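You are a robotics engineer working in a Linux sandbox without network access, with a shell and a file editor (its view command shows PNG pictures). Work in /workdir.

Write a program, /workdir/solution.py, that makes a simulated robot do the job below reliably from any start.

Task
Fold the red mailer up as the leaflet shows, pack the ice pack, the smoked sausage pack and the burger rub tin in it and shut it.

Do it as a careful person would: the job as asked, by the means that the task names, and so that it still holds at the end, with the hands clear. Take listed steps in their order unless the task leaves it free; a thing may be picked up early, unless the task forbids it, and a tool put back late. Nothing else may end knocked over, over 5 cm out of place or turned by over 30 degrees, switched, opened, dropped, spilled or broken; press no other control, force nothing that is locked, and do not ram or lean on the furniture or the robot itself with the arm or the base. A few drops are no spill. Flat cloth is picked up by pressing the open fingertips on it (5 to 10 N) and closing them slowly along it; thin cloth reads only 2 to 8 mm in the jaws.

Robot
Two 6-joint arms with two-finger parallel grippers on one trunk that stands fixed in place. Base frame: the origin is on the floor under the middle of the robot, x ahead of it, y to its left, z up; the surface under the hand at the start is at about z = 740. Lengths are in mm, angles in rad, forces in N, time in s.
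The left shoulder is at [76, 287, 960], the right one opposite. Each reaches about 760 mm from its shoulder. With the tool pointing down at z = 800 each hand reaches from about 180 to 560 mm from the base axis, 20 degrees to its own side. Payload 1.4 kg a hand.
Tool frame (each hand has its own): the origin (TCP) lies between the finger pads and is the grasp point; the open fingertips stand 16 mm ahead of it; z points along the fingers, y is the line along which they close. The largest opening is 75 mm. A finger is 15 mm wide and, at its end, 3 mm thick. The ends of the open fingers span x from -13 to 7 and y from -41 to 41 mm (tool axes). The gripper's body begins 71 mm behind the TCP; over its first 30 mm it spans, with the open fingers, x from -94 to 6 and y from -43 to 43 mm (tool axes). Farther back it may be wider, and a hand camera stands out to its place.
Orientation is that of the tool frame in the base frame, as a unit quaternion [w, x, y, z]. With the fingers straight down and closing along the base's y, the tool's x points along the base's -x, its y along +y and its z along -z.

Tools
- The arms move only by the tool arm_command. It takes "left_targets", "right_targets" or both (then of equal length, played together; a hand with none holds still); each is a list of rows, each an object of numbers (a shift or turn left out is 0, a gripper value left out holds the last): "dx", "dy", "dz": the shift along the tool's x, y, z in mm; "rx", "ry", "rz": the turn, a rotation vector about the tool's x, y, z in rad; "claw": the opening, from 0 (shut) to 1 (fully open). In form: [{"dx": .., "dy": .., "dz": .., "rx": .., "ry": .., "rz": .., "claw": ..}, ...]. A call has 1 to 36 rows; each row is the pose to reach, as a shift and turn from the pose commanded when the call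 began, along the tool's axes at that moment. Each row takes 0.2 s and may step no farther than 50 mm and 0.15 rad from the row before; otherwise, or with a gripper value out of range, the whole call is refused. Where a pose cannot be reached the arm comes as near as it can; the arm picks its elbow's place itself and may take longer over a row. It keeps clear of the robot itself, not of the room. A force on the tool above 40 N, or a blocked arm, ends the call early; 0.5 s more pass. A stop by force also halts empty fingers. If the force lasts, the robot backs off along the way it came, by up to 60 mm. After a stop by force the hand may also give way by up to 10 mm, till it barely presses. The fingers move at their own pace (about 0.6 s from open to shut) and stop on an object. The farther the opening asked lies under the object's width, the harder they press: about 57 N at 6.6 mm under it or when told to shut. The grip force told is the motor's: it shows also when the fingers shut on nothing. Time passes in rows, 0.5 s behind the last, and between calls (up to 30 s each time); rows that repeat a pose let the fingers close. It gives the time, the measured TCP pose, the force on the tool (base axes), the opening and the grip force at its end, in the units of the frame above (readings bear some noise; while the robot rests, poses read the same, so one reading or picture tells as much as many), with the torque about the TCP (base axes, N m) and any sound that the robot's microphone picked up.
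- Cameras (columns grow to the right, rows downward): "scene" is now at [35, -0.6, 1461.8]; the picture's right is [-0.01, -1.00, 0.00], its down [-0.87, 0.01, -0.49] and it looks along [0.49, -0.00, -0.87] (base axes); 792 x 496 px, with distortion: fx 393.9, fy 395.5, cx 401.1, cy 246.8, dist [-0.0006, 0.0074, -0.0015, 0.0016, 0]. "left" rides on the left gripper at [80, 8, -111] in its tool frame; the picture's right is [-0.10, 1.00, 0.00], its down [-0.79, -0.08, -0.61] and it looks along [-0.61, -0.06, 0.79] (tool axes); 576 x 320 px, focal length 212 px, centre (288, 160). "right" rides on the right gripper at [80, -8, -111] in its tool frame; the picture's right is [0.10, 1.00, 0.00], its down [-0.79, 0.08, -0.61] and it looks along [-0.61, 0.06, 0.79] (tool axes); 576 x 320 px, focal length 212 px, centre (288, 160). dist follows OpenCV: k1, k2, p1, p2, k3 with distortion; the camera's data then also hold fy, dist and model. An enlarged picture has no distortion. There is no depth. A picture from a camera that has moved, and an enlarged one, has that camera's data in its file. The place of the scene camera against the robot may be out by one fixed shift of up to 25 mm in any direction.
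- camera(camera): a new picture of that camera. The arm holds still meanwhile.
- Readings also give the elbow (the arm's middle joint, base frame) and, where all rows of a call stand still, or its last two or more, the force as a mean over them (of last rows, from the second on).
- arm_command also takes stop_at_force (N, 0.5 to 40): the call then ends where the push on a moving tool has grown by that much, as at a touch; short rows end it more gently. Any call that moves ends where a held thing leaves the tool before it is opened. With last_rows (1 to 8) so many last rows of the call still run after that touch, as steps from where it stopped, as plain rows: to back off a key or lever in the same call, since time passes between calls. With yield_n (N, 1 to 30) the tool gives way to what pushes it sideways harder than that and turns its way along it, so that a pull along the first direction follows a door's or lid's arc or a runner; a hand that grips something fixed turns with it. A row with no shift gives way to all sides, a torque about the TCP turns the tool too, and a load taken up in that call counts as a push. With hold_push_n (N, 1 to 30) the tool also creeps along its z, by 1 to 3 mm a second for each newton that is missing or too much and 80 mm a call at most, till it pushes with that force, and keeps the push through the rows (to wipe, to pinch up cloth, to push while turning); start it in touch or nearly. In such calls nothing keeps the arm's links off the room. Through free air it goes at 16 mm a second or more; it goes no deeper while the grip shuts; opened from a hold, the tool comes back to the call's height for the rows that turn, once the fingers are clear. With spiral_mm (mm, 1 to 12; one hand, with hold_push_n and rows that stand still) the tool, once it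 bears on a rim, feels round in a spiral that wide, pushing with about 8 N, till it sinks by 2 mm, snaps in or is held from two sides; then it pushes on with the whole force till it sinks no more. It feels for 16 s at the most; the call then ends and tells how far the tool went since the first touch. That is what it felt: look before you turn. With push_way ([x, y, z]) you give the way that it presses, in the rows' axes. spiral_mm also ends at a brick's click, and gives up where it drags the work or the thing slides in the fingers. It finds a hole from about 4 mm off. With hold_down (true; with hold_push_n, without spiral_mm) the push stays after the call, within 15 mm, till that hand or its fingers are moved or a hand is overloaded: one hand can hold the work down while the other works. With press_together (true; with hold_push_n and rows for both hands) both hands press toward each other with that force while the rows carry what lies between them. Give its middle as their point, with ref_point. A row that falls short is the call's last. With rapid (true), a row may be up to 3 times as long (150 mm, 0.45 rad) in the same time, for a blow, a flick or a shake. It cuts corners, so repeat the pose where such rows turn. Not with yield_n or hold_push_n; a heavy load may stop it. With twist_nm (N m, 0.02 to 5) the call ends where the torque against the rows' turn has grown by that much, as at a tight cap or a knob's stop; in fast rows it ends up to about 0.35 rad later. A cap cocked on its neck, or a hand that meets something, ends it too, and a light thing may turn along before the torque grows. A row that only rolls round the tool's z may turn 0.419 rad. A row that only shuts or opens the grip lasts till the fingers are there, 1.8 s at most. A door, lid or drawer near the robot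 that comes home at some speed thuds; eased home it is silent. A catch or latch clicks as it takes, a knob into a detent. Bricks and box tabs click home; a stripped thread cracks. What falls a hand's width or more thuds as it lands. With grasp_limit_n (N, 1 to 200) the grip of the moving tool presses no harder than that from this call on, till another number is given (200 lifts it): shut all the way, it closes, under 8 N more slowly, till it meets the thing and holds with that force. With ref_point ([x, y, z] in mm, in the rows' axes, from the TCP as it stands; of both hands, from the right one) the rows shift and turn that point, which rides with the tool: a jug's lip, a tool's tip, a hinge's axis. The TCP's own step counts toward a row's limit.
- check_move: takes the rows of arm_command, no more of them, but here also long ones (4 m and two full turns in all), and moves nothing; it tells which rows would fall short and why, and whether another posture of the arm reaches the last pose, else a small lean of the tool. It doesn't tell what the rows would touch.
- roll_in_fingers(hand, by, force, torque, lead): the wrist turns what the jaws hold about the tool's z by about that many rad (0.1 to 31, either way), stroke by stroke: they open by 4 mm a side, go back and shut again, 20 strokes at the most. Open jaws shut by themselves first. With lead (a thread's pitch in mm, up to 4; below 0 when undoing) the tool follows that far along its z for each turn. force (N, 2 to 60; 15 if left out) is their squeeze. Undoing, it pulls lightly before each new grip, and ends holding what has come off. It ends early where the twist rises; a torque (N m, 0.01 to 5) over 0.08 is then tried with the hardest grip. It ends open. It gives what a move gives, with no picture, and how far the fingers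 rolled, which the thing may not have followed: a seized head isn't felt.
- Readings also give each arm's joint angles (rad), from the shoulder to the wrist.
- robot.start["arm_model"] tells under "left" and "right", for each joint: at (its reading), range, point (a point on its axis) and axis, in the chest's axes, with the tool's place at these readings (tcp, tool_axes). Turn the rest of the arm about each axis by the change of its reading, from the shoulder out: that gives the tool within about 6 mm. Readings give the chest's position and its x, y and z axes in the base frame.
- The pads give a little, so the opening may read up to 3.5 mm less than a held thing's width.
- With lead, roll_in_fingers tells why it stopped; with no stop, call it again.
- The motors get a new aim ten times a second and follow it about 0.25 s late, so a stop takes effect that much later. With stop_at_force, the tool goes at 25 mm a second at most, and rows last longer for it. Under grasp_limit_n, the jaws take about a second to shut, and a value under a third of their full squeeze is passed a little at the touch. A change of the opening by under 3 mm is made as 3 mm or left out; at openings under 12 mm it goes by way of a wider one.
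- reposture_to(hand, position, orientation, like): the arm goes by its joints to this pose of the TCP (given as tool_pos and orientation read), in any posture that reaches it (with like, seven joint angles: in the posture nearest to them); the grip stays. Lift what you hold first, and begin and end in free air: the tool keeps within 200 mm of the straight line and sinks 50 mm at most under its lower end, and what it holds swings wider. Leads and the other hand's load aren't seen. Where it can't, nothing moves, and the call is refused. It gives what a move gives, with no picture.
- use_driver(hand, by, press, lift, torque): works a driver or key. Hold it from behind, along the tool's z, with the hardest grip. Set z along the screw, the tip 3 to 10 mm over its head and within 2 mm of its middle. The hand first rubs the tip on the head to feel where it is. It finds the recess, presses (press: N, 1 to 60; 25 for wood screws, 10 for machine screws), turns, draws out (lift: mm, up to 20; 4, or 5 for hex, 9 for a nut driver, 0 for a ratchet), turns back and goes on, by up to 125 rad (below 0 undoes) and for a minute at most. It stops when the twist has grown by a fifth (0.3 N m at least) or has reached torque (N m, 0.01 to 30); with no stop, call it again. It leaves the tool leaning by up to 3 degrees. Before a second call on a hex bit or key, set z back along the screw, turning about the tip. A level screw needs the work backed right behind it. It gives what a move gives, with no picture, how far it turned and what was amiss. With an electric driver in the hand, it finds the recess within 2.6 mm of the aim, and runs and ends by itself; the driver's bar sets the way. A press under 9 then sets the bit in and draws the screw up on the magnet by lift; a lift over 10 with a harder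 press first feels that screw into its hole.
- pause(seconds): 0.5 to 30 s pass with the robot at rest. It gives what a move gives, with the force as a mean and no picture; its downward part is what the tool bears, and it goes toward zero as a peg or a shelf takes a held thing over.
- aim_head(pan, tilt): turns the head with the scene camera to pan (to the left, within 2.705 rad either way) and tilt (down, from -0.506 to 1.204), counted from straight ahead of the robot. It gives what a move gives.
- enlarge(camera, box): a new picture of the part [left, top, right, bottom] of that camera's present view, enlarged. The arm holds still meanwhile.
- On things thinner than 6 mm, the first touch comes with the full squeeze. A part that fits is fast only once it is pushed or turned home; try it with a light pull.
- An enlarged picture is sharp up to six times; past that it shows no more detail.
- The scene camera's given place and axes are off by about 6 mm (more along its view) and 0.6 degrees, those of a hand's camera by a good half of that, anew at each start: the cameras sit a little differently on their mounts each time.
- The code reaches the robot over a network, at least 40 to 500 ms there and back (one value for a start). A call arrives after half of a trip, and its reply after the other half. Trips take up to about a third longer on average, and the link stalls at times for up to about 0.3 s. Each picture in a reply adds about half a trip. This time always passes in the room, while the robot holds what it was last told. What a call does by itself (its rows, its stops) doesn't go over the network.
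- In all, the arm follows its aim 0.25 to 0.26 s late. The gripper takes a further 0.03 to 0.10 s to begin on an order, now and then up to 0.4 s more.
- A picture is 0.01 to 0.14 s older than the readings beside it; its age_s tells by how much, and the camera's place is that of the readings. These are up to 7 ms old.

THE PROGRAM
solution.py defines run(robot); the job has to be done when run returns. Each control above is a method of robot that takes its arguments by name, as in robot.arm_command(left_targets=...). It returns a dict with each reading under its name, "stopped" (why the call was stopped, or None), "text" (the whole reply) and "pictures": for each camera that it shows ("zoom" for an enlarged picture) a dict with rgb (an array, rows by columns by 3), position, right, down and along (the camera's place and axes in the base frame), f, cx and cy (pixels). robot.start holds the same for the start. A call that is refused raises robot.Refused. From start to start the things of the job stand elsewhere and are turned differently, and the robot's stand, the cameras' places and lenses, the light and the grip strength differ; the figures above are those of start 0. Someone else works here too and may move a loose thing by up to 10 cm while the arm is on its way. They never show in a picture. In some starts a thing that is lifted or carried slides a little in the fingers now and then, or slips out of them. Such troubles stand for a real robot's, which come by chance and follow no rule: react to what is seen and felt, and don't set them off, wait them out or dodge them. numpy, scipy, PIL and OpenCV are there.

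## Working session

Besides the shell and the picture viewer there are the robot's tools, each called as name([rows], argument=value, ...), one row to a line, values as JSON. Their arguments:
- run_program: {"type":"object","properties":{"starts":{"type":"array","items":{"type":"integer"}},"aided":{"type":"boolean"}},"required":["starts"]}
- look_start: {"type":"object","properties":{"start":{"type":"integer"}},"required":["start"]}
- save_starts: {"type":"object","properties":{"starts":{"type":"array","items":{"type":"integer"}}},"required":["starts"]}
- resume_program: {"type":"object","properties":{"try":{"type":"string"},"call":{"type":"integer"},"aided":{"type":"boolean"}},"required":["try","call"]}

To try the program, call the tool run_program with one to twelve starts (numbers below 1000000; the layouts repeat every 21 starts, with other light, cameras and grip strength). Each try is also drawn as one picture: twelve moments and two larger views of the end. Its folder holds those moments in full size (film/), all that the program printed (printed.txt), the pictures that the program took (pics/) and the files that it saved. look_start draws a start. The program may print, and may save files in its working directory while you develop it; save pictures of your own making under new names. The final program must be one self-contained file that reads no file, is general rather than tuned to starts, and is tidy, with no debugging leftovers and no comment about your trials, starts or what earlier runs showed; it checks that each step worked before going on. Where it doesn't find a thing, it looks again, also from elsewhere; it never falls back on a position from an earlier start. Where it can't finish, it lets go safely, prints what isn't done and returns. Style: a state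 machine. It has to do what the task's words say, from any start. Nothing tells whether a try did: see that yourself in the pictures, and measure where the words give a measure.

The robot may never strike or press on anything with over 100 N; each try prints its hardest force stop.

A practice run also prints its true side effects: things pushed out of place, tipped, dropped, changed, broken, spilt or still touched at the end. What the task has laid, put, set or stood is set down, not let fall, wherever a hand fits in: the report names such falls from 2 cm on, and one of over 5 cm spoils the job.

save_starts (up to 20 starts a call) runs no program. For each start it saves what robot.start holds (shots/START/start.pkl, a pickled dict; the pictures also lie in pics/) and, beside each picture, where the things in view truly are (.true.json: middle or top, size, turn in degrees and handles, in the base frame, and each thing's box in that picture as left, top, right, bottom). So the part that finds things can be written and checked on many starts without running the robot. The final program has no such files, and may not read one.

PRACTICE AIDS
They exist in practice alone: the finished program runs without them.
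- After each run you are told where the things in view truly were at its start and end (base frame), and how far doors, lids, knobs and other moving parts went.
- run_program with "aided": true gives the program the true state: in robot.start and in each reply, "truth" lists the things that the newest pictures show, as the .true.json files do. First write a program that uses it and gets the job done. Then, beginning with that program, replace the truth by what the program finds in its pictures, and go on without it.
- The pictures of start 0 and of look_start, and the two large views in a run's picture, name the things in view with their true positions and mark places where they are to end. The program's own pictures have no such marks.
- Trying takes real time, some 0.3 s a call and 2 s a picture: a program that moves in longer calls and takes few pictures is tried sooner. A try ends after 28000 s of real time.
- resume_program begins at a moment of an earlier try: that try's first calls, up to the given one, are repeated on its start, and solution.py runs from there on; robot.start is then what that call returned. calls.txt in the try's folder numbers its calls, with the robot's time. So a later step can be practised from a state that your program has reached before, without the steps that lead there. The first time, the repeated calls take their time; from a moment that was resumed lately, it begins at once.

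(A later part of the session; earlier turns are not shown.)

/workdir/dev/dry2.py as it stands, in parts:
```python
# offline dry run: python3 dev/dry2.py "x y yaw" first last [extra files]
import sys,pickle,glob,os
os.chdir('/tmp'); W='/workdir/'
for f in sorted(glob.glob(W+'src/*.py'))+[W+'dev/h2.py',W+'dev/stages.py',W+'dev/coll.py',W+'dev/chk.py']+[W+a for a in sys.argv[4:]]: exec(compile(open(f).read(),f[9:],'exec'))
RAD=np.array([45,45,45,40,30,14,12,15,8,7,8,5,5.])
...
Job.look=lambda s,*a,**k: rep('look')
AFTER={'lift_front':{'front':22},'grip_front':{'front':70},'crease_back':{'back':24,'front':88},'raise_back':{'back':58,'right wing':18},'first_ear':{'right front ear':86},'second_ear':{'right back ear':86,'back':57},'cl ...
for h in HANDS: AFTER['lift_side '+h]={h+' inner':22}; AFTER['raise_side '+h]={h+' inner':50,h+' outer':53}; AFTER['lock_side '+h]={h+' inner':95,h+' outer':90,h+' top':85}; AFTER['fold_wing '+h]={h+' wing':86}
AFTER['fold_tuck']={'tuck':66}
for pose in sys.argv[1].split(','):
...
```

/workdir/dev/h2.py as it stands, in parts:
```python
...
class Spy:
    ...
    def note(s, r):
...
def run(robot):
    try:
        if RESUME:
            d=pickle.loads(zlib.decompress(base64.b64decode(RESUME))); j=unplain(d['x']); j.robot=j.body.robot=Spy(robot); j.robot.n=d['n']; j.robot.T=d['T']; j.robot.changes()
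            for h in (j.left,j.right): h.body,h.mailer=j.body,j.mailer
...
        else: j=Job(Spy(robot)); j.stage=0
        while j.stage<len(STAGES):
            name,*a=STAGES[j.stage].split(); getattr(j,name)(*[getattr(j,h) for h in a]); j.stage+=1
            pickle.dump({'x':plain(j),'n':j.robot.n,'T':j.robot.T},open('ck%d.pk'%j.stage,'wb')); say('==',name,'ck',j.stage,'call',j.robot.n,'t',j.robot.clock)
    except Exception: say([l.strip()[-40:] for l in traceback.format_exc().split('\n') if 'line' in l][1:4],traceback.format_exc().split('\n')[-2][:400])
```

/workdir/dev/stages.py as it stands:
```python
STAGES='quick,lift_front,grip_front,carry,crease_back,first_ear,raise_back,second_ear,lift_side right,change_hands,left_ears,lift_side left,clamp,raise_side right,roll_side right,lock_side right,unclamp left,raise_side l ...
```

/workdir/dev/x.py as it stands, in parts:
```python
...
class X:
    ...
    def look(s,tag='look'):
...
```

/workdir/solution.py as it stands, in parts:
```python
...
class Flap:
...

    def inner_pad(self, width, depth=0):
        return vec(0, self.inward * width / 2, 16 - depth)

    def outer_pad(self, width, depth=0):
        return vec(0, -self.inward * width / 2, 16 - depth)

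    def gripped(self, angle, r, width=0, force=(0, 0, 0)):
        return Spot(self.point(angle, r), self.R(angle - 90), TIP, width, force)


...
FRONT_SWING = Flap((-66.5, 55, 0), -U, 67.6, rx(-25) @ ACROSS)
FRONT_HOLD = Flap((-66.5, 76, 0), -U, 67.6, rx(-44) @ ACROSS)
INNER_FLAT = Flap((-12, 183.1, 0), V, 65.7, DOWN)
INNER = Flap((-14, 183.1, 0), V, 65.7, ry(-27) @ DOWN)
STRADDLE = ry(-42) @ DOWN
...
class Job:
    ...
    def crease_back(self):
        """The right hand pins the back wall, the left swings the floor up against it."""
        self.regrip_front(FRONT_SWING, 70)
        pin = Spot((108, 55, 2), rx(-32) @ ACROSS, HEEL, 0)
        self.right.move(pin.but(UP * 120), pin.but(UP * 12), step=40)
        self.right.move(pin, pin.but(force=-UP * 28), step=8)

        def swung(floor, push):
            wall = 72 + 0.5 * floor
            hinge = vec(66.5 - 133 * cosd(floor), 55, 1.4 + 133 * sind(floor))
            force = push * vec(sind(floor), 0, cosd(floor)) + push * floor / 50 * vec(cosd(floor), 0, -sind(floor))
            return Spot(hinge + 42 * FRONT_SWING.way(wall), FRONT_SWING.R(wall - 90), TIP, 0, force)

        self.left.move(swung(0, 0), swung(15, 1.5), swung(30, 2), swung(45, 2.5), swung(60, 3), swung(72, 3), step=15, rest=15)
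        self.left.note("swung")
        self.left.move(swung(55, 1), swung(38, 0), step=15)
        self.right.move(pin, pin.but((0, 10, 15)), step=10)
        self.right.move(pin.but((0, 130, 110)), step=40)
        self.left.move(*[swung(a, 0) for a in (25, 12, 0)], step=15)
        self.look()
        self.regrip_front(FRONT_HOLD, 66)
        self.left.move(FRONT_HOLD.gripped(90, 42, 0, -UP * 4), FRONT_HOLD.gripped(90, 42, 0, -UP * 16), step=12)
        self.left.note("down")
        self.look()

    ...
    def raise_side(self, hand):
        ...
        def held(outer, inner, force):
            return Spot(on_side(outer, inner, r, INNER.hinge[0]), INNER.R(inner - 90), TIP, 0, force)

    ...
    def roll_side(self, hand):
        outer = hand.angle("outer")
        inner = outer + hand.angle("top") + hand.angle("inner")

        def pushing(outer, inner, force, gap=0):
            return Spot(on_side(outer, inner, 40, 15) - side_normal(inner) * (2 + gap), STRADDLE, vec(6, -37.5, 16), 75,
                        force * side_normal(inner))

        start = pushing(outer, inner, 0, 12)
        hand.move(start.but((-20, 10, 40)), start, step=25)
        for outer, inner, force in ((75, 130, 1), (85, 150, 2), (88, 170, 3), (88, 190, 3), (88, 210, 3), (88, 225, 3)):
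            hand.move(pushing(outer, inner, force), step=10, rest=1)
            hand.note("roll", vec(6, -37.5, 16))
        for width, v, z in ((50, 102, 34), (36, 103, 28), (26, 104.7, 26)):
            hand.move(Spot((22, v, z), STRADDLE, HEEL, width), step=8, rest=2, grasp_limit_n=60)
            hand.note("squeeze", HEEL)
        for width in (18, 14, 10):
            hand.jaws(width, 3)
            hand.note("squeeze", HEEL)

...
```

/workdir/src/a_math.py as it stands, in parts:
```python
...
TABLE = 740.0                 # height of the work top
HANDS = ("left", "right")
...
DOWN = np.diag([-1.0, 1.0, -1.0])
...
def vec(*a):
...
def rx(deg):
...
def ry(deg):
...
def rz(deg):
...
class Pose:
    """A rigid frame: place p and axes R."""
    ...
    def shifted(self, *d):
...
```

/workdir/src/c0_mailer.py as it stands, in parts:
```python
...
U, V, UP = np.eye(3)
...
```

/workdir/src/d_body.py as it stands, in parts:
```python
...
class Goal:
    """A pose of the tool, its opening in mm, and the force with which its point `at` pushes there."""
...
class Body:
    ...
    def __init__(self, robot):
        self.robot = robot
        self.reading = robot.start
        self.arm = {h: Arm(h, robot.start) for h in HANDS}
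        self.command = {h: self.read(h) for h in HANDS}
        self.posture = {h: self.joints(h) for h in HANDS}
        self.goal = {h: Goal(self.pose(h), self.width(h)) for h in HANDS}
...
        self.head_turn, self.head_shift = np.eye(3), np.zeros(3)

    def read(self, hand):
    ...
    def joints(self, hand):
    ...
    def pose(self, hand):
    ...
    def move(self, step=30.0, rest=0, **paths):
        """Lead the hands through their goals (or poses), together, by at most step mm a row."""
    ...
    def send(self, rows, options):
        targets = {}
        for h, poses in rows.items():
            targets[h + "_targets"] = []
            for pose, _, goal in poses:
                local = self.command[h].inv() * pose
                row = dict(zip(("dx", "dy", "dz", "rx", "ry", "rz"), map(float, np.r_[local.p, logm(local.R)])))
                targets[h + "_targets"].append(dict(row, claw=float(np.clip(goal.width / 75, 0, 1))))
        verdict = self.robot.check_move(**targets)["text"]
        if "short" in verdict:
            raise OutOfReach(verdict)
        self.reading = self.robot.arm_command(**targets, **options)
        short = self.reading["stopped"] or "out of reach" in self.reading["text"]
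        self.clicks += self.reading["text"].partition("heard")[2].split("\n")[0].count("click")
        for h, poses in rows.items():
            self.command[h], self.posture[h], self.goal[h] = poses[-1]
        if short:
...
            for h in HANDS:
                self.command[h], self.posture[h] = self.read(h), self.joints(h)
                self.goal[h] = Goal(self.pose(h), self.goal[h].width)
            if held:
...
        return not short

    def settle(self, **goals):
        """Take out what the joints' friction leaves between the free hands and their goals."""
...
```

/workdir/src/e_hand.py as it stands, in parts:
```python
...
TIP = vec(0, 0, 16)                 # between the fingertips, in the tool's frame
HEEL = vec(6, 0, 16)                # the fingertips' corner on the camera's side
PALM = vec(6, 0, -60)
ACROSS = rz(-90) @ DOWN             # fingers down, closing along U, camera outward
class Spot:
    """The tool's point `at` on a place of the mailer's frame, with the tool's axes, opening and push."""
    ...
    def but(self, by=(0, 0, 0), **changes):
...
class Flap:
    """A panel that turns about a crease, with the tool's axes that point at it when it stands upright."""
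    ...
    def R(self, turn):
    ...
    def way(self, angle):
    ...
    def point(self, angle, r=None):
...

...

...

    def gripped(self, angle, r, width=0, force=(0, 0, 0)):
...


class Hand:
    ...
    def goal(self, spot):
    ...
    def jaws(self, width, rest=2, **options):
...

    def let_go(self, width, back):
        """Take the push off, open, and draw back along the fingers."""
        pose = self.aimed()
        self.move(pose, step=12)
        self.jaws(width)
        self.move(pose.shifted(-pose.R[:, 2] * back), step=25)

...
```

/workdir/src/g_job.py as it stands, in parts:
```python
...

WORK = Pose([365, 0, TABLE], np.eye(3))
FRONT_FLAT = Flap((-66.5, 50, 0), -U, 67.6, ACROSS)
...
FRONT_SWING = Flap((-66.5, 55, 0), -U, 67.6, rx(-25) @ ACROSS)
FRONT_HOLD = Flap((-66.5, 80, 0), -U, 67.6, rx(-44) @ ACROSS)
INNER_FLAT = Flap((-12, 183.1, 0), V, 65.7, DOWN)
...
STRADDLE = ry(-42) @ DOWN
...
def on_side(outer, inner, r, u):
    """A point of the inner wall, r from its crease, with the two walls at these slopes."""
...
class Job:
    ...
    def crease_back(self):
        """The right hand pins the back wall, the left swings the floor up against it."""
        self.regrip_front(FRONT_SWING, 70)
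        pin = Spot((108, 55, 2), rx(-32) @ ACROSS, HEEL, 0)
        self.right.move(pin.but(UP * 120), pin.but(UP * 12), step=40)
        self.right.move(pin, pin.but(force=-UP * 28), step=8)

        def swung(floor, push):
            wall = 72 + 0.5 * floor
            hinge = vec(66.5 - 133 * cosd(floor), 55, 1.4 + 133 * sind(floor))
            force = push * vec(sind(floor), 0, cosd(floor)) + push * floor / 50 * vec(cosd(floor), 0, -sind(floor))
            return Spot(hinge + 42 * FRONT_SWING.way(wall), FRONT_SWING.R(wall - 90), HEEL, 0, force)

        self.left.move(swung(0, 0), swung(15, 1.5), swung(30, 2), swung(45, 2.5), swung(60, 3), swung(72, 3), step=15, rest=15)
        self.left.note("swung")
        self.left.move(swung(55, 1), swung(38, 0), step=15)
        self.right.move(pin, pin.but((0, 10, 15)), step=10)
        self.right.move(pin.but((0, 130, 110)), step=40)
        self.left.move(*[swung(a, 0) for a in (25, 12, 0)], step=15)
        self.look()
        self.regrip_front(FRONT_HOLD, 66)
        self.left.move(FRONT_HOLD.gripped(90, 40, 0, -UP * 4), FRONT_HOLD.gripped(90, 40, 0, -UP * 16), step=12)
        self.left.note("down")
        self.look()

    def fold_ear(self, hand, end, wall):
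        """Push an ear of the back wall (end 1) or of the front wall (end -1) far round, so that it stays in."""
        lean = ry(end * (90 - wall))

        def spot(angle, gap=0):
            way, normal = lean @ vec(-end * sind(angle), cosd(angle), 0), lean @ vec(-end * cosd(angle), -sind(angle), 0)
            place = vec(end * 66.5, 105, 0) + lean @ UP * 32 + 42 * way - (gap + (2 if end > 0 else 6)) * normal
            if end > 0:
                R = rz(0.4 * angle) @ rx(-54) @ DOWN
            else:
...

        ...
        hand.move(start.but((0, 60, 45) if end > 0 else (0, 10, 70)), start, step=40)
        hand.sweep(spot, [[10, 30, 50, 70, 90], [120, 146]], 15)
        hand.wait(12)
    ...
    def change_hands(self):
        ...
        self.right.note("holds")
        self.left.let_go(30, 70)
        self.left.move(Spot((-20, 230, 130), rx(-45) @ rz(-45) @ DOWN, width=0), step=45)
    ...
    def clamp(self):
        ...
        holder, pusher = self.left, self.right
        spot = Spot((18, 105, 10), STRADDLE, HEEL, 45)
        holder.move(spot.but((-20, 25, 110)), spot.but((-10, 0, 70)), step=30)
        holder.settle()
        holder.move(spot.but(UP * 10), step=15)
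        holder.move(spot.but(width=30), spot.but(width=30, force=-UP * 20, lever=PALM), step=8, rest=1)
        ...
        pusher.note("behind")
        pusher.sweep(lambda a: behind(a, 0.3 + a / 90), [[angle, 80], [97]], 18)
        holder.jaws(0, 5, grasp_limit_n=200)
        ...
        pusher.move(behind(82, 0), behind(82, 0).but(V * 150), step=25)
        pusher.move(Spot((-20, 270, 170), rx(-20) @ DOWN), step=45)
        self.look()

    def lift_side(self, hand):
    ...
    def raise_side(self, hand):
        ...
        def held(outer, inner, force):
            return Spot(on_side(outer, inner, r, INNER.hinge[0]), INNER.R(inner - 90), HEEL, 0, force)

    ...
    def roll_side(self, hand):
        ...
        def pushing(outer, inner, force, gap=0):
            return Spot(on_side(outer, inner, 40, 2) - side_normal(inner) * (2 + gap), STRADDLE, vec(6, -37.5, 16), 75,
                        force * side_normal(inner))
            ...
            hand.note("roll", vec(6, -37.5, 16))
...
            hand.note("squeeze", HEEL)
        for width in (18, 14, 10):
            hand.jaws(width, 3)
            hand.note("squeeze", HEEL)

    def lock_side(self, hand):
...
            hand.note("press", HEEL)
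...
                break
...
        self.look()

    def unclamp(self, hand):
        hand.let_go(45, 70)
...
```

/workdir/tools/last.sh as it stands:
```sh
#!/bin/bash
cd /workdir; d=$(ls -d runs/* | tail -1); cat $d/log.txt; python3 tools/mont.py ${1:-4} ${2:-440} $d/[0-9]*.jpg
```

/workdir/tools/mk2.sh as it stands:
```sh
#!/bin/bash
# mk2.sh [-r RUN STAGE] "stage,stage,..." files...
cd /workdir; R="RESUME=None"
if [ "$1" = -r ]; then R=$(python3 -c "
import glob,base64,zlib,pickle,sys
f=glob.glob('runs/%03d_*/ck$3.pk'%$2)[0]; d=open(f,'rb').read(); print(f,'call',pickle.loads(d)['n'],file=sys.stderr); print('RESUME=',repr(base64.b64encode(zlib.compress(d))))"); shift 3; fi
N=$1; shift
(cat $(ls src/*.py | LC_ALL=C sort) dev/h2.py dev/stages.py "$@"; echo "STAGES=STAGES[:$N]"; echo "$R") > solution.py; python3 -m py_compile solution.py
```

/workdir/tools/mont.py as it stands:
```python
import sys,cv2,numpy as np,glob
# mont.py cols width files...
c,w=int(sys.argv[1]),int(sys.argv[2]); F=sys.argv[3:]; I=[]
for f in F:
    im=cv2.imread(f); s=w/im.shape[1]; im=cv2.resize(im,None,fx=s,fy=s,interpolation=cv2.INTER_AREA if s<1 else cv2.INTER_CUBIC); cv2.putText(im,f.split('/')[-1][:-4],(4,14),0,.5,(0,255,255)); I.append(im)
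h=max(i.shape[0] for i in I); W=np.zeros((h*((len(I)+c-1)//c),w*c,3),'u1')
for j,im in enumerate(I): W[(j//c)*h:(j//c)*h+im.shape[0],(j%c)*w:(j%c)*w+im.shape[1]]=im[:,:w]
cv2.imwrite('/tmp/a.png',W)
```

```bash
cd /workdir; tools/last.sh 5 360
```

```text
78 l regrip at -78,55,43 err 3,-0,2 F -0,-0,1 w3/56 | @372,14,742,-2 t0
84 l swung at 38,55,165 err -1,-0,-3 F -7,1,2 w3/55 | front=43 back=66 Router=2 @412,13,803,-2 t67
93 look front=71 back=28 @371,15,742,-2 t0
101 l regrip at -83,75,40 err 0,-1,0 F -0,-1,1 w3/56 | front=65 Router=0
103 l down at -63,80,41 err 3,4,-2 F 2,-2,14 w3/56 | front=88 @375,14,742,-2 t0
104 look 
== crease_back ck 5 call 104 t 129.3
108 r sweep 90 lag -1.1 f 1.6 at -28,110,34 err -4,-1,2 F -2,1,0 w0/43 | RFear=83
110 r sweep 146 lag -1.7 f 1.8 at -41,75,31 err -3,1,-1 F -0,0,1 w0/43 | RFear=143
112 r ear at -41,75,31 err -3,1,-1 F 1,0,-1 w0/44 | 
115 look RFear=82
== first_ear ck 6 call 115 t 148.0
119 r under at 186,119,27 err 2,12,-6 F 4,2,-1 w0/42 | @378,16,742,0 t0
121 r sweep 60 lag 2.0 f 3.0 at 120,89,86 err -1,13,-5 F -5,4,0 w0/43 | front=92 back=54 Rwing=35 @382,21,745,2 t3
123 r sweep 90 lag -3.0 f 4.2 at 65,86,96 err -3,10,-11 F 7,4,-1 w0/43 | back=89 lid=3 Rwing=17 @378,19,746,0 t4
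125 r sweep 108 lag -13.3 f 4.2 at 24,80,93 err -11,4,-9 F 9,-0,-1 w0/43 | back=113 @375,18,745,-1 t3
127 r swept at 29,79,93 err -12,4,-10 F 4,-0,-0 w0/43 | front=90 @375,18,743,-1 t1
128 look 
133 look back=58 lid=1
== raise_back ck 7 call 133 t 169.7
137 r sweep 90 lag -0.8 f 1.6 at 49,106,48 err -2,-1,-2 F 2,2,-1 w0/43 | RBear=88
139 r sweep 146 lag 0.1 f 1.8 at 67,74,43 err 3,2,2 F -0,1,3 w0/43 | back=47 RBear=141
141 r ear at 70,78,43 err 3,2,2 F -1,1,3 w0/43 | 
144 look RBear=81
== second_ear ck 8 call 144 t 184.6
152 r shut at -12,180,2 err -0,1,-1 F -1,1,9 w68/6 | 
158 r top at -12,177,1 err 0,-2,-1 F -0,4,16 w62/10 | front=88 RFear=85 RBear=92 Rtop=2 Rinner=44
163 look RFear=82 RBear=81 Rtop=0 Rinner=21
== lift_side ck 9 call 163 t 208.7
171 r holds at -70,55,42 err -3,0,-2 F -0,1,17 w3/57 | 
180 look front=90
== change_hands ck 10 call 180 t 228.6
184 l sweep 90 lag -0.9 f 1.6 at 61,106,50 err 0,-1,-3 F 2,2,-1 w0/43 | back=53 LBear=86
186 l sweep 146 lag 0.3 f 1.8 at 74,74,40 err 2,2,-0 F 1,1,-0 w0/43 | back=47 LBear=145 @375,18,741,-1 t0
188 l ear at 77,79,40 err 1,2,-1 F -0,1,1 w0/42 | 
194 l sweep 90 lag -0.3 f 1.6 at -28,111,33 err -4,-0,1 F -2,1,-0 w0/43 | LFear=84 LBear=83
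196 l sweep 146 lag -4.1 f 2.0 at -45,76,31 err -6,2,-1 F -1,2,1 w0/43 | LFear=154
198 l ear at -45,76,31 err -6,2,-1 F 2,-0,-1 w0/43 | 
201 look LFear=89
== left_ears ck 11 call 201 t 260.1
213 l shut at -13,181,2 err -1,2,-0 F -2,1,9 w68/8 | 
219 l top at -15,180,2 err -1,-0,0 F -1,3,20 w54/21 | LBear=89 Linner=47
224 look LBear=83 Linner=22
== lift_side ck 12 call 224 t 286.4
232 l palm at 8,113,3 err -10,8,-7 F -1,3,20 w29/1 | LFear=96
239 look front=92
243 r behind at 250,70,121 err -2,-1,6 F -0,0,1 w0/43 | 
245 r sweep 80 lag -0.8 f 1.2 at 103,68,205 err -2,0,-5 F 2,-0,-0 w0/43 | back=80
247 r sweep 97 lag -1.3 f 1.2 at 41,69,210 err -1,1,-2 F 2,-1,-0 w0/43 | back=92 lid=7
249 l clamped at 9,113,2 err -9,8,-8 F 0,3,20 w2/56 | lid=11 LFear=86 LBear=87 @380,20,741,3 t0
254 look lid=1
== clamp ck 13 call 254 t 323.4
266 r jam at -4,226,14 err -0,0,2 F -1,-1,2 w27/0 | 
268 r grab at -4,203,42 err -0,0,-1 F 2,2,2 w2/33 | Rtop=11 Rinner=50
270 r bent at -8,176,55 err 6,3,5 F -2,6,3 w3/28 | LFear=88 Router=4 Rinner=81 Rwing=46
272 r sweep 45 lag 8.1 f 1.4 at -13,148,94 err 1,10,-1 F -3,8,-3 w2/26 | LFear=92 LBear=91 Louter=3 RBear=83 Router=28 Rinner=76 Rwing=109 @376,18,747,1 t3
274 r sweep 75 lag -2.6 f 4.3 at -11,105,121 err 3,-1,8 F -3,7,1 w2/27 | LFear=90 RFear=88 RBear=88 Router=73 Rtop=2 Rinner=40 Rwing=89 @376,18,744,1 t2
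276 r sweep 88 lag 8.3 f 4.6 at -11,98,122 err 3,9,6 F -3,13,-0 w2/27 | Router=77 Rinner=38 Rwing=107
278 r sweep 88 lag 7.8 f 5.0 at -11,98,122 err 3,8,6 F -1,9,2 w2/27 | Rwing=110
280 r sweep 88 lag 7.8 f 5.0 at -11,98,122 err 3,8,6 F -1,7,1 w2/27 | 
282 r swung at -11,98,122 err 3,8,6 F -1,8,0 w2/27 | 
291 look back=90 Louter=1 RFear=84 RBear=86 Router=42 Rinner=45 Rwing=60
== raise_side ck 14 call 291 t 362.8
295 r roll at 15,115,103 err -0,15,-3 F -2,5,1 w75/0 | front=88 RFear=87 RBear=88 Router=65 Rtop=4 Rinner=60 Rwing=97 @375,19,742,0 t1
297 r roll at 19,110,98 err 4,32,1 F -2,9,6 w74/0 | Rinner=65 Rwing=113 @378,21,741,1 t0
299 r roll at 19,99,82 err 4,31,-2 F -1,5,5 w75/0 | Router=63 Rtop=10 Rinner=90 Rwing=160
301 r roll at 16,73,69 err 1,7,0 F -0,1,4 w75/0 | Rinner=107 Rwing=132
303 r roll at 17,74,68 err 2,5,13 F -6,2,13 w75/0 | RFear=94 RBear=93 Router=65 Rwing=130
305 r roll at 19,73,67 err 4,-2,21 F -7,1,15 w75/0 | RFear=99 RBear=98 Rwing=127
307 r squeeze at 35,91,54 err 13,-11,20 F -3,2,4 w50/2 | RFear=89 RBear=89 Router=81 Rtop=8 Rinner=114 Rwing=138 @380,22,741,2 t0
309 r squeeze at 34,92,46 err 12,-11,18 F -0,-0,3 w35/0 | Router=87 Rinner=127 Rwing=140
311 r squeeze at 35,94,44 err 13,-11,18 F -0,-1,4 w26/1 | Router=90 Rinner=137 Rwing=135
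313 r squeeze at 35,95,44 err 13,-9,18 F -2,0,5 w20/11 | Rtop=14 Rinner=140 Rwing=132
315 r squeeze at 34,97,44 err 12,-8,18 F -2,0,6 w16/15 | Rtop=27 Rinner=134 Rwing=129
317 r squeeze at 34,98,43 err 12,-6,17 F -2,2,5 w13/20 | Rtop=37 Rinner=130 Rwing=127
== roll_side ck 15 call 317 t 390.9
319 r press at 34,99,42 err 9,-6,25 F -6,3,14 w12/14 | Rtop=42 Rinner=128
321 r press at 36,99,41 err 11,-6,29 F -8,5,16 w11/10 | Rtop=48 Rinner=125
323 r press at 39,99,34 err 14,-6,26 F -6,3,14 w11/7 | Rtop=53 Rinner=123
325 r press at 40,99,22 err 15,-5,16 F -2,1,10 w10/5 | Rtop=57 Rinner=121 Rwing=130
  STOP 327 stopped in row 4 (right hand): the held thing left the tool; the commanded pose is now the measured one
327 r press at 44,98,22 err 0,0,0 F 0,-0,-0 w10/3 | Rtop=61 Rinner=119 @384,24,743,2 t1
329 r press at 33,99,13 err 8,-5,8 F 4,-1,22 w10/4 | Rtop=63 Rinner=116 @381,23,742,2 t0
332 look 
== lock_side ck 16 call 332 t 405.6
  TEXT 334 ['heard: click, click']
341 look back=88 lid=-7 LFear=87 LBear=83 Rtop=80 Rinner=100 Rwing=134 @380,22,747,1 t2
== unclamp ck 17 call 341 t 413.9
353 l jam at 39,198,55 err 43,-26,43 F -2,-0,-1 w27/0 | Rwing=132 @377,21,745,2 t2
355 l grab at 29,181,78 err 33,-21,35 F 1,1,-1 w0/30 | 
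357 l bent at 18,154,87 err 32,-20,39 F -1,2,1 w0/30 | @375,21,744,2 t1
359 l sweep 45 lag -47.2 f 1.4 at 18,122,144 err 32,-17,50 F 2,-4,-1 w0/30 | 
361 l sweep 75 lag -28.7 f 0.9 at 15,90,163 err 29,-16,50 F -3,3,0 w0/30 | 
363 l sweep 88 lag -18.4 f 1.0 at 15,74,166 err 29,-17,52 F -4,4,-1 w0/30 | 
365 l swung at 15,74,166 err 29,-17,52 F -1,1,-0 w0/30 | 
374 look Rwing=130
== raise_side ck 18 call 374 t 451.3
378 l roll at 39,84,157 err 24,-16,51 F 1,0,-2 w75/0 | 
380 l roll at 38,61,147 err 23,-16,50 F -1,2,0 w75/0 | 
382 l roll at 37,57,127 err 22,-11,43 F -0,1,1 w75/0 | @373,20,743,2 t1
384 l roll at 41,57,113 err 26,-8,44 F -0,-1,1 w75/0 | 
386 l roll at 43,64,96 err 28,-5,41 F -1,0,0 w75/0 | 
388 l roll at 47,72,87 err 32,-2,42 F 0,-0,1 w75/0 | 
390 l squeeze at 63,85,91 err 41,-17,57 F -1,1,0 w49/0 | 
392 l squeeze at 63,83,85 err 41,-20,57 F 1,-0,0 w36/0 | 
394 l squeeze at 64,83,83 err 42,-22,57 F 0,-0,0 w25/0 | 
396 l squeeze at 64,83,83 err 42,-22,57 F -1,-0,1 w17/0 | 
398 l squeeze at 63,83,83 err 41,-22,57 F -1,0,1 w13/0 | 
400 l squeeze at 63,83,83 err 41,-22,57 F -1,0,2 w9/0 | 
== roll_side ck 19 call 400 t 481.2
402 l press at 62,83,70 err 37,-22,53 F -2,1,1 w9/0 | 
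404 l press at 61,83,64 err 36,-22,52 F -3,-0,2 w9/0 | 
406 l press at 62,85,58 err 37,-20,50 F -3,0,2 w9/0 | @374,20,741,2 t0
408 l press at 63,85,57 err 38,-20,51 F -3,1,7 w9/0 | 
410 l press at 36,102,14 err 11,-3,9 F 0,-1,0 w9/0 | back=85 LBear=65
412 l press at 35,104,12 err 10,-1,7 F 3,-1,5 w9/0 | LFear=85 LBear=60
415 look LBear=64
== lock_side ck 20 call 415 t 494.9
```

```bash
cd /workdir
python3 - <<'EOF'
s=open('src/e_hand.py').read()
s=s.replace('''    def inner_pad(self, width, depth=0):
        return vec(0, self.inward * width / 2, 16 - depth)

    def outer_pad(self, width, depth=0):
        return vec(0, -self.inward * width / 2, 16 - depth)

    def gripped(self, angle, r, width=0, force=(0, 0, 0)):
        return Spot(self.point(angle, r), self.R(angle - 90), TIP, width, force)
''','''    def inner_tip(self, width):
        return TIP + V * self.inward * width / 2

    def outer_pad(self, width, depth):
        return HEEL - V * self.inward * width / 2 + depth * self.upright[2]

    def gripped(self, angle, r, width=0, force=(0, 0, 0)):
        return Spot(self.point(angle, r), self.R(angle - 90), HEEL, width, force)
''').replace('inner_pad','inner_tip')
open('src/e_hand.py','w').write(s)
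s=open('src/d_body.py').read()
s=s.replace('''        for h, poses in rows.items():
            self.command[h], self.posture[h], self.goal[h] = poses[-1]
            if short:
                self.command[h], self.posture[h] = self.read(h), self.joints(h)
                self.goal[h] = Goal(self.pose(h), self.goal[h].width)
        return not short
''','''        self.clicks += self.reading["text"].partition("heard")[2].split("\\n")[0].count("click")
        for h, poses in rows.items():
            self.command[h], self.posture[h], self.goal[h] = poses[-1]
        if short:
            held = {h: self.goal[h] for h in HANDS if h not in rows}
            for h in HANDS:
                self.command[h], self.posture[h] = self.read(h), self.joints(h)
                self.goal[h] = Goal(self.pose(h), self.goal[h].width)
            if held:
                self.move(10, **held, **{h: self.goal[h] for h in rows})
        return not short
''').replace("        self.head_turn,","        self.clicks = 0\n        self.head_turn,")
open('src/d_body.py','w').write(s)
s=open('src/g_job.py').read()
s=s.replace("INNER = Flap((-14, 183.1, 0), V, 65.7, ry(-27) @ DOWN)","INNER = Flap((-12, 183.1, 0), V, 65.7, ry(-40) @ DOWN)")
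s=s.replace("INNER.R(inner - 90), TIP, 0, force)","INNER.R(inner - 90), HEEL, 0, force)").replace("FRONT_SWING.R(wall - 90), TIP, 0, force)","FRONT_SWING.R(wall - 90), HEEL, 0, force)")
s=s.replace("FRONT_HOLD = Flap((-66.5, 76, 0)","FRONT_HOLD = Flap((-66.5, 80, 0)").replace("FRONT_HOLD.gripped(90, 42","FRONT_HOLD.gripped(90, 40")
s=s.replace("on_side(outer, inner, 40, 15)","on_side(outer, inner, 40, 2)")
i=s.index("        for width, v, z in ((50, 102, 34)"); j=s.index("    def unclamp")
s=s[:i]+'''        for width, v, z in ((52, 103, 32), (40, 104, 22), (28, 104.7, 18)):
            hand.move(Spot((10, v, z), STRADDLE, HEEL, width, -UP * 2), step=8, rest=2, grasp_limit_n=60)
            hand.note("squeeze", HEEL)
        for width in (18, 14, 10):
            hand.jaws(width, 3)
            hand.note("squeeze", HEEL)

    def lock_side(self, hand):
        clicks = self.body.clicks
        for z, force in ((14, 6), (12, 16), (12, 24), (12, 30), (12, 34), (12, 37)):
            hand.move(Spot((12, 104.7, z), STRADDLE, HEEL, None, -UP * force, PALM), step=8, rest=2)
            hand.note("press", HEEL)
            if self.body.clicks > clicks:
                break
        hand.move(Spot((12, 104.7, 12), STRADDLE, HEEL, None, -UP * 15, PALM), step=8, rest=2)
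        self.look()

'''+s[j:]
open('src/g_job.py','w').write(s)
s=open('dev/h2.py').read()
s=s.replace("            for h in (j.left,j.right): h.body,h.mailer=j.body,j.mailer\n","            for h in (j.left,j.right): h.body,h.mailer=j.body,j.mailer\n            j.body.__dict__.setdefault('clicks',0)\n")
open('dev/h2.py','w').write(s)
s=open('dev/dry2.py').read()
s=s.replace("'raise_back':{'back':60}","'raise_back':{'back':58,'right wing':18}")
open('dev/dry2.py','w').write(s)
EOF
WATCH=lid,wing,tuck python3 dev/dry2.py "378 0 0" 12 17 | cut -c1-150; tools/mk2.sh -r 45 13 20
```

```text
box 378 0 0
   l palm joint=11(l4)
   look joint=-8(r4)!!
   r behind joint=-5(r4)!!
   r sweep 80 lag 0.0 f 1.2 lid=10(rtip-) tuck=-18(rfin+)!!
   look joint=5(r4)!!
12 clamp 90
   r jam joint=11(r3) body=14(rcam)
   r grab joint=16(r3)
   r bent joint=17(r3)
13 raise_side right 80
   r squeeze Rwing=6(rfin-)
   r squeeze Rwing=7(rfin-)
   r squeeze Rwing=9(rfin-)
   r squeeze Rwing=11(rfin-)
   r squeeze Rwing=11(rfin-)
14 roll_side right 53
   r press Rwing=10(rfin-)
   r press Rwing=10(rfin-)
   r press body=12(rcam) Rwing=10(rfin-)
   r press body=4(rcam)!! Rwing=10(rfin-)
   r press body=2(rcam)!! Rwing=10(rfin-)
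   r press body=1(rcam)!! Rwing=10(rfin-)
   look body=2(rcam)!! Rwing=10(rfin-)
15 lock_side right 28
16 unclamp left 14runs/045_start5/ck13.pk call 254
```

resume_program(try="runs/045_start5", call=254, aided=true)

```text
start 5: the program ran to its end; ended at 396 s after 66 calls; force stops 0; side effects: order box left front ear is still touched; order box left back ear is still touched; order box right front ear is still touched; picture: runs/046_start5/film.png
truly, at the start (base frame, mm): red mailer middle [392.0, 21.0, 741.0], turned -81.0 degrees; ice pack middle [523.0, -243.0, 749.0], turned 84.0 degrees; red mailer inside top [396.0, 22.0, 743.0], turned -81.0 degrees; smoked sausage pack middle [309.0, 390.0, 749.0], turned 0.0 degrees; burger rub tin middle [394.0, -354.0, 749.0], turned -58.0 degrees; red mailer right front ear middle [317.0, -128.0, 741.0], turned to -0.0 degrees (shut 90.0, open 0.0); red mailer right wall top middle [422.0, -156.0, 741.0], turned to 0.0 degrees (shut 90.0, open 0.0); red mailer right inner wall middle [428.0, -192.0, 741.0], turned to 0.0 degrees (shut 90.0, open 0.0); red mailer right outer wall middle [416.0, -119.0, 741.0], turned to 0.0 degrees (shut 90.0, open 0.0); red mailer left front ear middle [272.0, 138.0, 741.0], turned to -0.0 degrees (shut 90.0, open 0.0); red mailer left outer wall middle [369.0, 162.0, 741.0], turned to 0.0 degrees (shut 90.0, open 0.0); red mailer left wall top middle [363.0, 199.0, 741.0], turned to 0.0 degrees (shut 90.0, open 0.0); red mailer right back ear middle [513.0, -96.0, 741.0], turned to 0.0 degrees (shut 90.0, open 0.0); red mailer front wall middle [293.0, 5.0, 741.0], turned to 0.0 degrees (shut 90.0, open 0.0); red mailer left inner wall middle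 [357.0, 235.0, 741.0], turned to 0.0 degrees (shut 90.0, open 0.0); red mailer left back ear middle [468.0, 171.0, 741.0], turned to 0.0 degrees (shut 90.0, open 0.0)
truly, at the end (base frame, mm): red mailer middle [370.0, 19.0, 741.0], turned -93.0 degrees; ice pack middle [526.0, -243.0, 749.0], turned 82.0 degrees; red mailer inside top [374.0, 18.0, 743.0], turned -93.0 degrees; smoked sausage pack middle [309.0, 390.0, 749.0], turned 0.0 degrees; burger rub tin middle [394.0, -354.0, 749.0], turned -58.0 degrees; red mailer right back ear middle [402.0, -93.0, 774.0], turned to 81.1 degrees (shut 90.0, open 0.0); red mailer right outer wall middle [364.0, -124.0, 746.0], turned to 6.8 degrees (shut 90.0, open 0.0); red mailer right front ear middle [329.0, -89.0, 773.0], turned to 82.7 degrees (shut 90.0, open 0.0); red mailer left front ear middle [339.0, 124.0, 773.0], turned to 92.3 degrees (shut 90.0, open 0.0); red mailer left outer wall middle [377.0, 161.0, 742.0], turned to 0.7 degrees (shut 90.0, open 0.0); red mailer right wall top middle [362.0, -161.0, 750.0], turned to 0.7 degrees (shut 90.0, open 0.0); red mailer left wall top middle [378.0, 198.0, 742.0], turned to -0.2 degrees (shut 90.0, open 0.0); red mailer right inner wall middle [361.0, -184.0, 777.0], turned to 45.3 degrees (shut 90.0, open 0.0); red mailer left inner wall middle [380.0, 232.0, 755.0], turned to 21.9 degrees (shut 90.0, open 0.0); red mailer back wall middle [436.0, 16.0, 776.0], turned to 90.2 degrees (shut 90.0, open 0.0); red mailer front wall middle [305.0, 21.0, 775.0], turned to 91.4 degrees (shut 90.0, open 0.0)
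truly, parts that move: red mailer right front ear turns from 90 (shut) to 0 (open) degrees: -0 at the start, -0 to 142.8 on the way, 82.7 at the end; red mailer right wall top turns from 90 (shut) to 0 (open) degrees: 0 at the start, -0.4 to 12.4 on the way, 0.7 at the end; red mailer right inner wall turns from 90 (shut) to 0 (open) degrees: 0 at the start, 0 to 85.3 on the way, 45.3 at the end; red mailer right outer wall turns from 90 (shut) to 0 (open) degrees: 0 at the start, -0.1 to 38.9 on the way, 6.8 at the end; red mailer left front ear turns from 90 (shut) to 0 (open) degrees: -0 at the start, -0 to 153.9 on the way, 92.3 at the end; red mailer left outer wall turns from 90 (shut) to 0 (open) degrees: 0 at the start, 0 to 5.5 on the way, 0.7 at the end; red mailer left wall top turns from 90 (shut) to 0 (open) degrees: 0 at the start, -0.2 to 0.3 on the way, -0.2 at the end; red mailer right back ear turns from 90 (shut) to 0 (open) degrees: 0 at the start, 0 to 140.9 on the way, 81.1 at the end
```

```bash
cd /workdir; tools/last.sh 4 440
```

```text
262 r jam at -6,224,18 err 1,-2,4 F -4,1,5 w18/8 | Rinner=27
264 r grab at -6,203,44 err 1,-1,-0 F 1,0,0 w2/29 | Rtop=12 Rinner=48
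266 r bent at -10,174,51 err -3,2,-3 F 1,0,1 w2/29 | Rinner=85
268 r sweep 45 lag 13.4 f 1.4 at -16,151,89 err -4,12,-7 F -2,7,-4 w2/29 | LFear=91 LBear=90 Louter=3 RBear=83 Router=26 Rtop=10 Rinner=78 @378,19,747,2 t3
270 r sweep 75 lag 30.3 f 4.3 at -18,136,109 err -6,30,-4 F -1,14,-4 w2/30 | LFear=93 Louter=5 RBear=85 Router=37 Rtop=7 Rinner=72 Rwing=23 @378,19,751,1 t5
272 r sweep 88 lag 41.6 f 5.0 at -20,131,111 err -8,41,-5 F 0,15,-3 w2/30 | LBear=92 Rwing=31
274 r sweep 88 lag 41.4 f 5.0 at -20,131,111 err -8,41,-5 F -1,14,-3 w2/29 | 
276 r sweep 88 lag 41.1 f 5.0 at -20,131,111 err -8,41,-5 F 0,14,-3 w2/29 | 
278 r swung at -15,128,114 err -8,40,-5 F -1,13,-3 w2/30 | Router=39 Rwing=33
287 look front=88 back=90 Louter=2 Router=26 Rtop=1 Rinner=48 Rwing=16 @373,18,745,-1 t2
== raise_side ck 14 call 287 t 361.7
291 r roll at -0,98,105 err -2,-3,-0 F -1,2,0 w75/0 | RBear=81 Router=16 Rinner=45
293 r roll at -4,76,91 err -6,-1,-6 F -1,1,0 w75/0 | 
295 r roll at -10,75,73 err -12,7,-11 F -0,-1,0 w75/0 | 
297 r roll at -11,79,55 err -13,13,-14 F 1,-1,2 w75/0 | 
299 r roll at -12,88,40 err -14,19,-15 F -0,-0,0 w75/0 | 
301 r roll at -10,96,33 err -12,21,-12 F -1,-0,1 w75/0 | @371,18,743,-2 t1
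303 r squeeze at 1,110,26 err -9,7,-6 F -1,1,1 w52/0 | 
305 r squeeze at 2,109,18 err -8,5,-4 F -1,-0,1 w40/0 | 
307 r squeeze at 3,108,14 err -7,4,-4 F -1,-1,2 w28/0 | 
309 r squeeze at 2,109,13 err -8,5,-5 F 0,-0,0 w18/0 | 
311 r squeeze at 2,109,13 err -8,4,-5 F 0,-1,0 w14/0 | 
313 r squeeze at 2,109,12 err -8,5,-6 F -0,-0,-0 w10/0 | 
== roll_side ck 15 call 313 t 389.9
315 r press at -0,112,7 err -12,7,-7 F -2,-0,4 w10/0 | Router=14
317 r press at -0,112,4 err -12,7,-8 F -2,2,15 w10/1 | Router=12 @370,19,741,-3 t0
319 r press at 1,113,2 err -11,8,-10 F -2,0,23 w10/0 | Router=7
['le "solution.py", line 962, in lock_side', 'File "solution.py", line 649, in move', 'File "solution.py", line 495, in move'] <run_path>.OutOfReach: right hand would fall short: row 2, 3, 4 (row 2: the arm would meet the robot's body; short by 4.0 mm and 0.017 rad; no clear posture reaches the last pose from here; it does with the tool turned by [-0.244, -0.035, -0.105] rad about the base axes)
```

```bash
cd /workdir
python3 - <<'EOF'
s=open('src/e_hand.py').read()
s=s.replace("PALM = vec(6, 0, -60)","PALM = vec(6, 0, -71)               # the palm's edge on the camera's side")
s=s.replace('''    def let_go(self, width, back):''','''    def let_go(self, width, back, lean=0):''').replace("self.move(pose.shifted(-pose.R[:, 2] * back), step=25)","self.move(Pose(pose.p - pose.R[:, 2] * back, ry(-lean) @ pose.R), step=25)")
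open('src/e_hand.py','w').write(s)
s=open('src/g_job.py').read()
s=s.replace("[[10, 30, 50, 70, 90], [120, 146]]","[[10, 30, 50, 70, 90], [125, 159]]").replace("R = rz(0.4 * angle) @ rx(-54) @ DOWN","R = rz(0.38 * angle) @ rx(-54) @ DOWN")
s=s.replace("let_go(30, 70)","let_go(30, 70, 14)")
s=s.replace("spot = Spot((18, 105, 10), STRADDLE, HEEL, 45)","spot = Spot((20, 105, 4), STRADDLE, HEEL, 45)").replace("holder.move(spot.but(UP * 10), step=15)","holder.move(spot.but(UP * 12), step=15)")
s=s.replace("spot.but((-20, 25, 110)), spot.but((-10, 0, 70))","spot.but((-10, 25, 115)), spot.but((-5, 0, 75))")
s=s.replace("[[angle, 80], [97]], 18)","[[angle, 80], [93]], 18)")
s=s.replace('''        pusher.move(Spot((-20, 270, 170), rx(-20) @ DOWN), step=45)
        self.look()
''','''        self.look()

    def flatten_wing(self, hand):
        """A wing that stands forward would be in the side wall's way."""
        spot = Spot((66, 140, 145), ry(-56) @ DOWN, TIP, 0)
        hand.move(spot.but((-45, 75, 20), R=rz(45) @ rx(-50) @ DOWN), spot.but((-35, 0, 0)), step=40)
        hand.move(spot, spot.but(U * 20, force=U * 1.5), step=10, rest=15)
        hand.note("flat")
        hand.move(spot.but((-25, 0, 0)), spot.but((-60, 90, -20), R=ry(-40) @ DOWN), step=30)
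        self.look()
''')
s=s.replace("on_side(outer, inner, 40, 2)","on_side(outer, inner, 40, 12)").replace("Spot((10, v, z), STRADDLE","Spot((20, v, z), STRADDLE")
s=s.replace("((14, 6), (12, 16), (12, 24), (12, 30), (12, 34), (12, 37))","((10, 4), (7, 14), (6, 22), (6, 28), (6, 32), (6, 35))").replace("Spot((12, 104.7, z)","Spot((24, 104.7, z)").replace("Spot((12, 104.7, 12)","Spot((24, 104.7, 6)")
s=s.replace("WORK = Pose([365, 0, TABLE]","WORK = Pose([372, 0, TABLE]")
open('src/g_job.py','w').write(s)
s=open('dev/dry2.py').read()
s=s.replace("AFTER['fold_tuck']","AFTER['flatten_wing right']={'right wing':0}; AFTER['fold_tuck']")
open('dev/dry2.py','w').write(s)
EOF
sed -i 's/clamp,raise_side right/clamp,flatten_wing right,raise_side right/' dev/stages.py
python3 dev/dry2.py "370 0 0,390 15 0" 4 21 | grep -E '!!|FAIL|box' | cut -c1-150; tools/mk2.sh -r 45 5 21
```

```text
box 370 0 0
   look table=5(rknuckle)!!
   look table=5(lknuckle)!!
   r jam joint=9(r3) body=6(rcam)!!
   l jam joint=9(l3) body=6(lcam)!!
box 390 15 0
   l swung joint=5(l4)!!
   look table=5(rknuckle)!!
   look table=5(lknuckle)!!runs/045_start5/ck5.pk call 104
```

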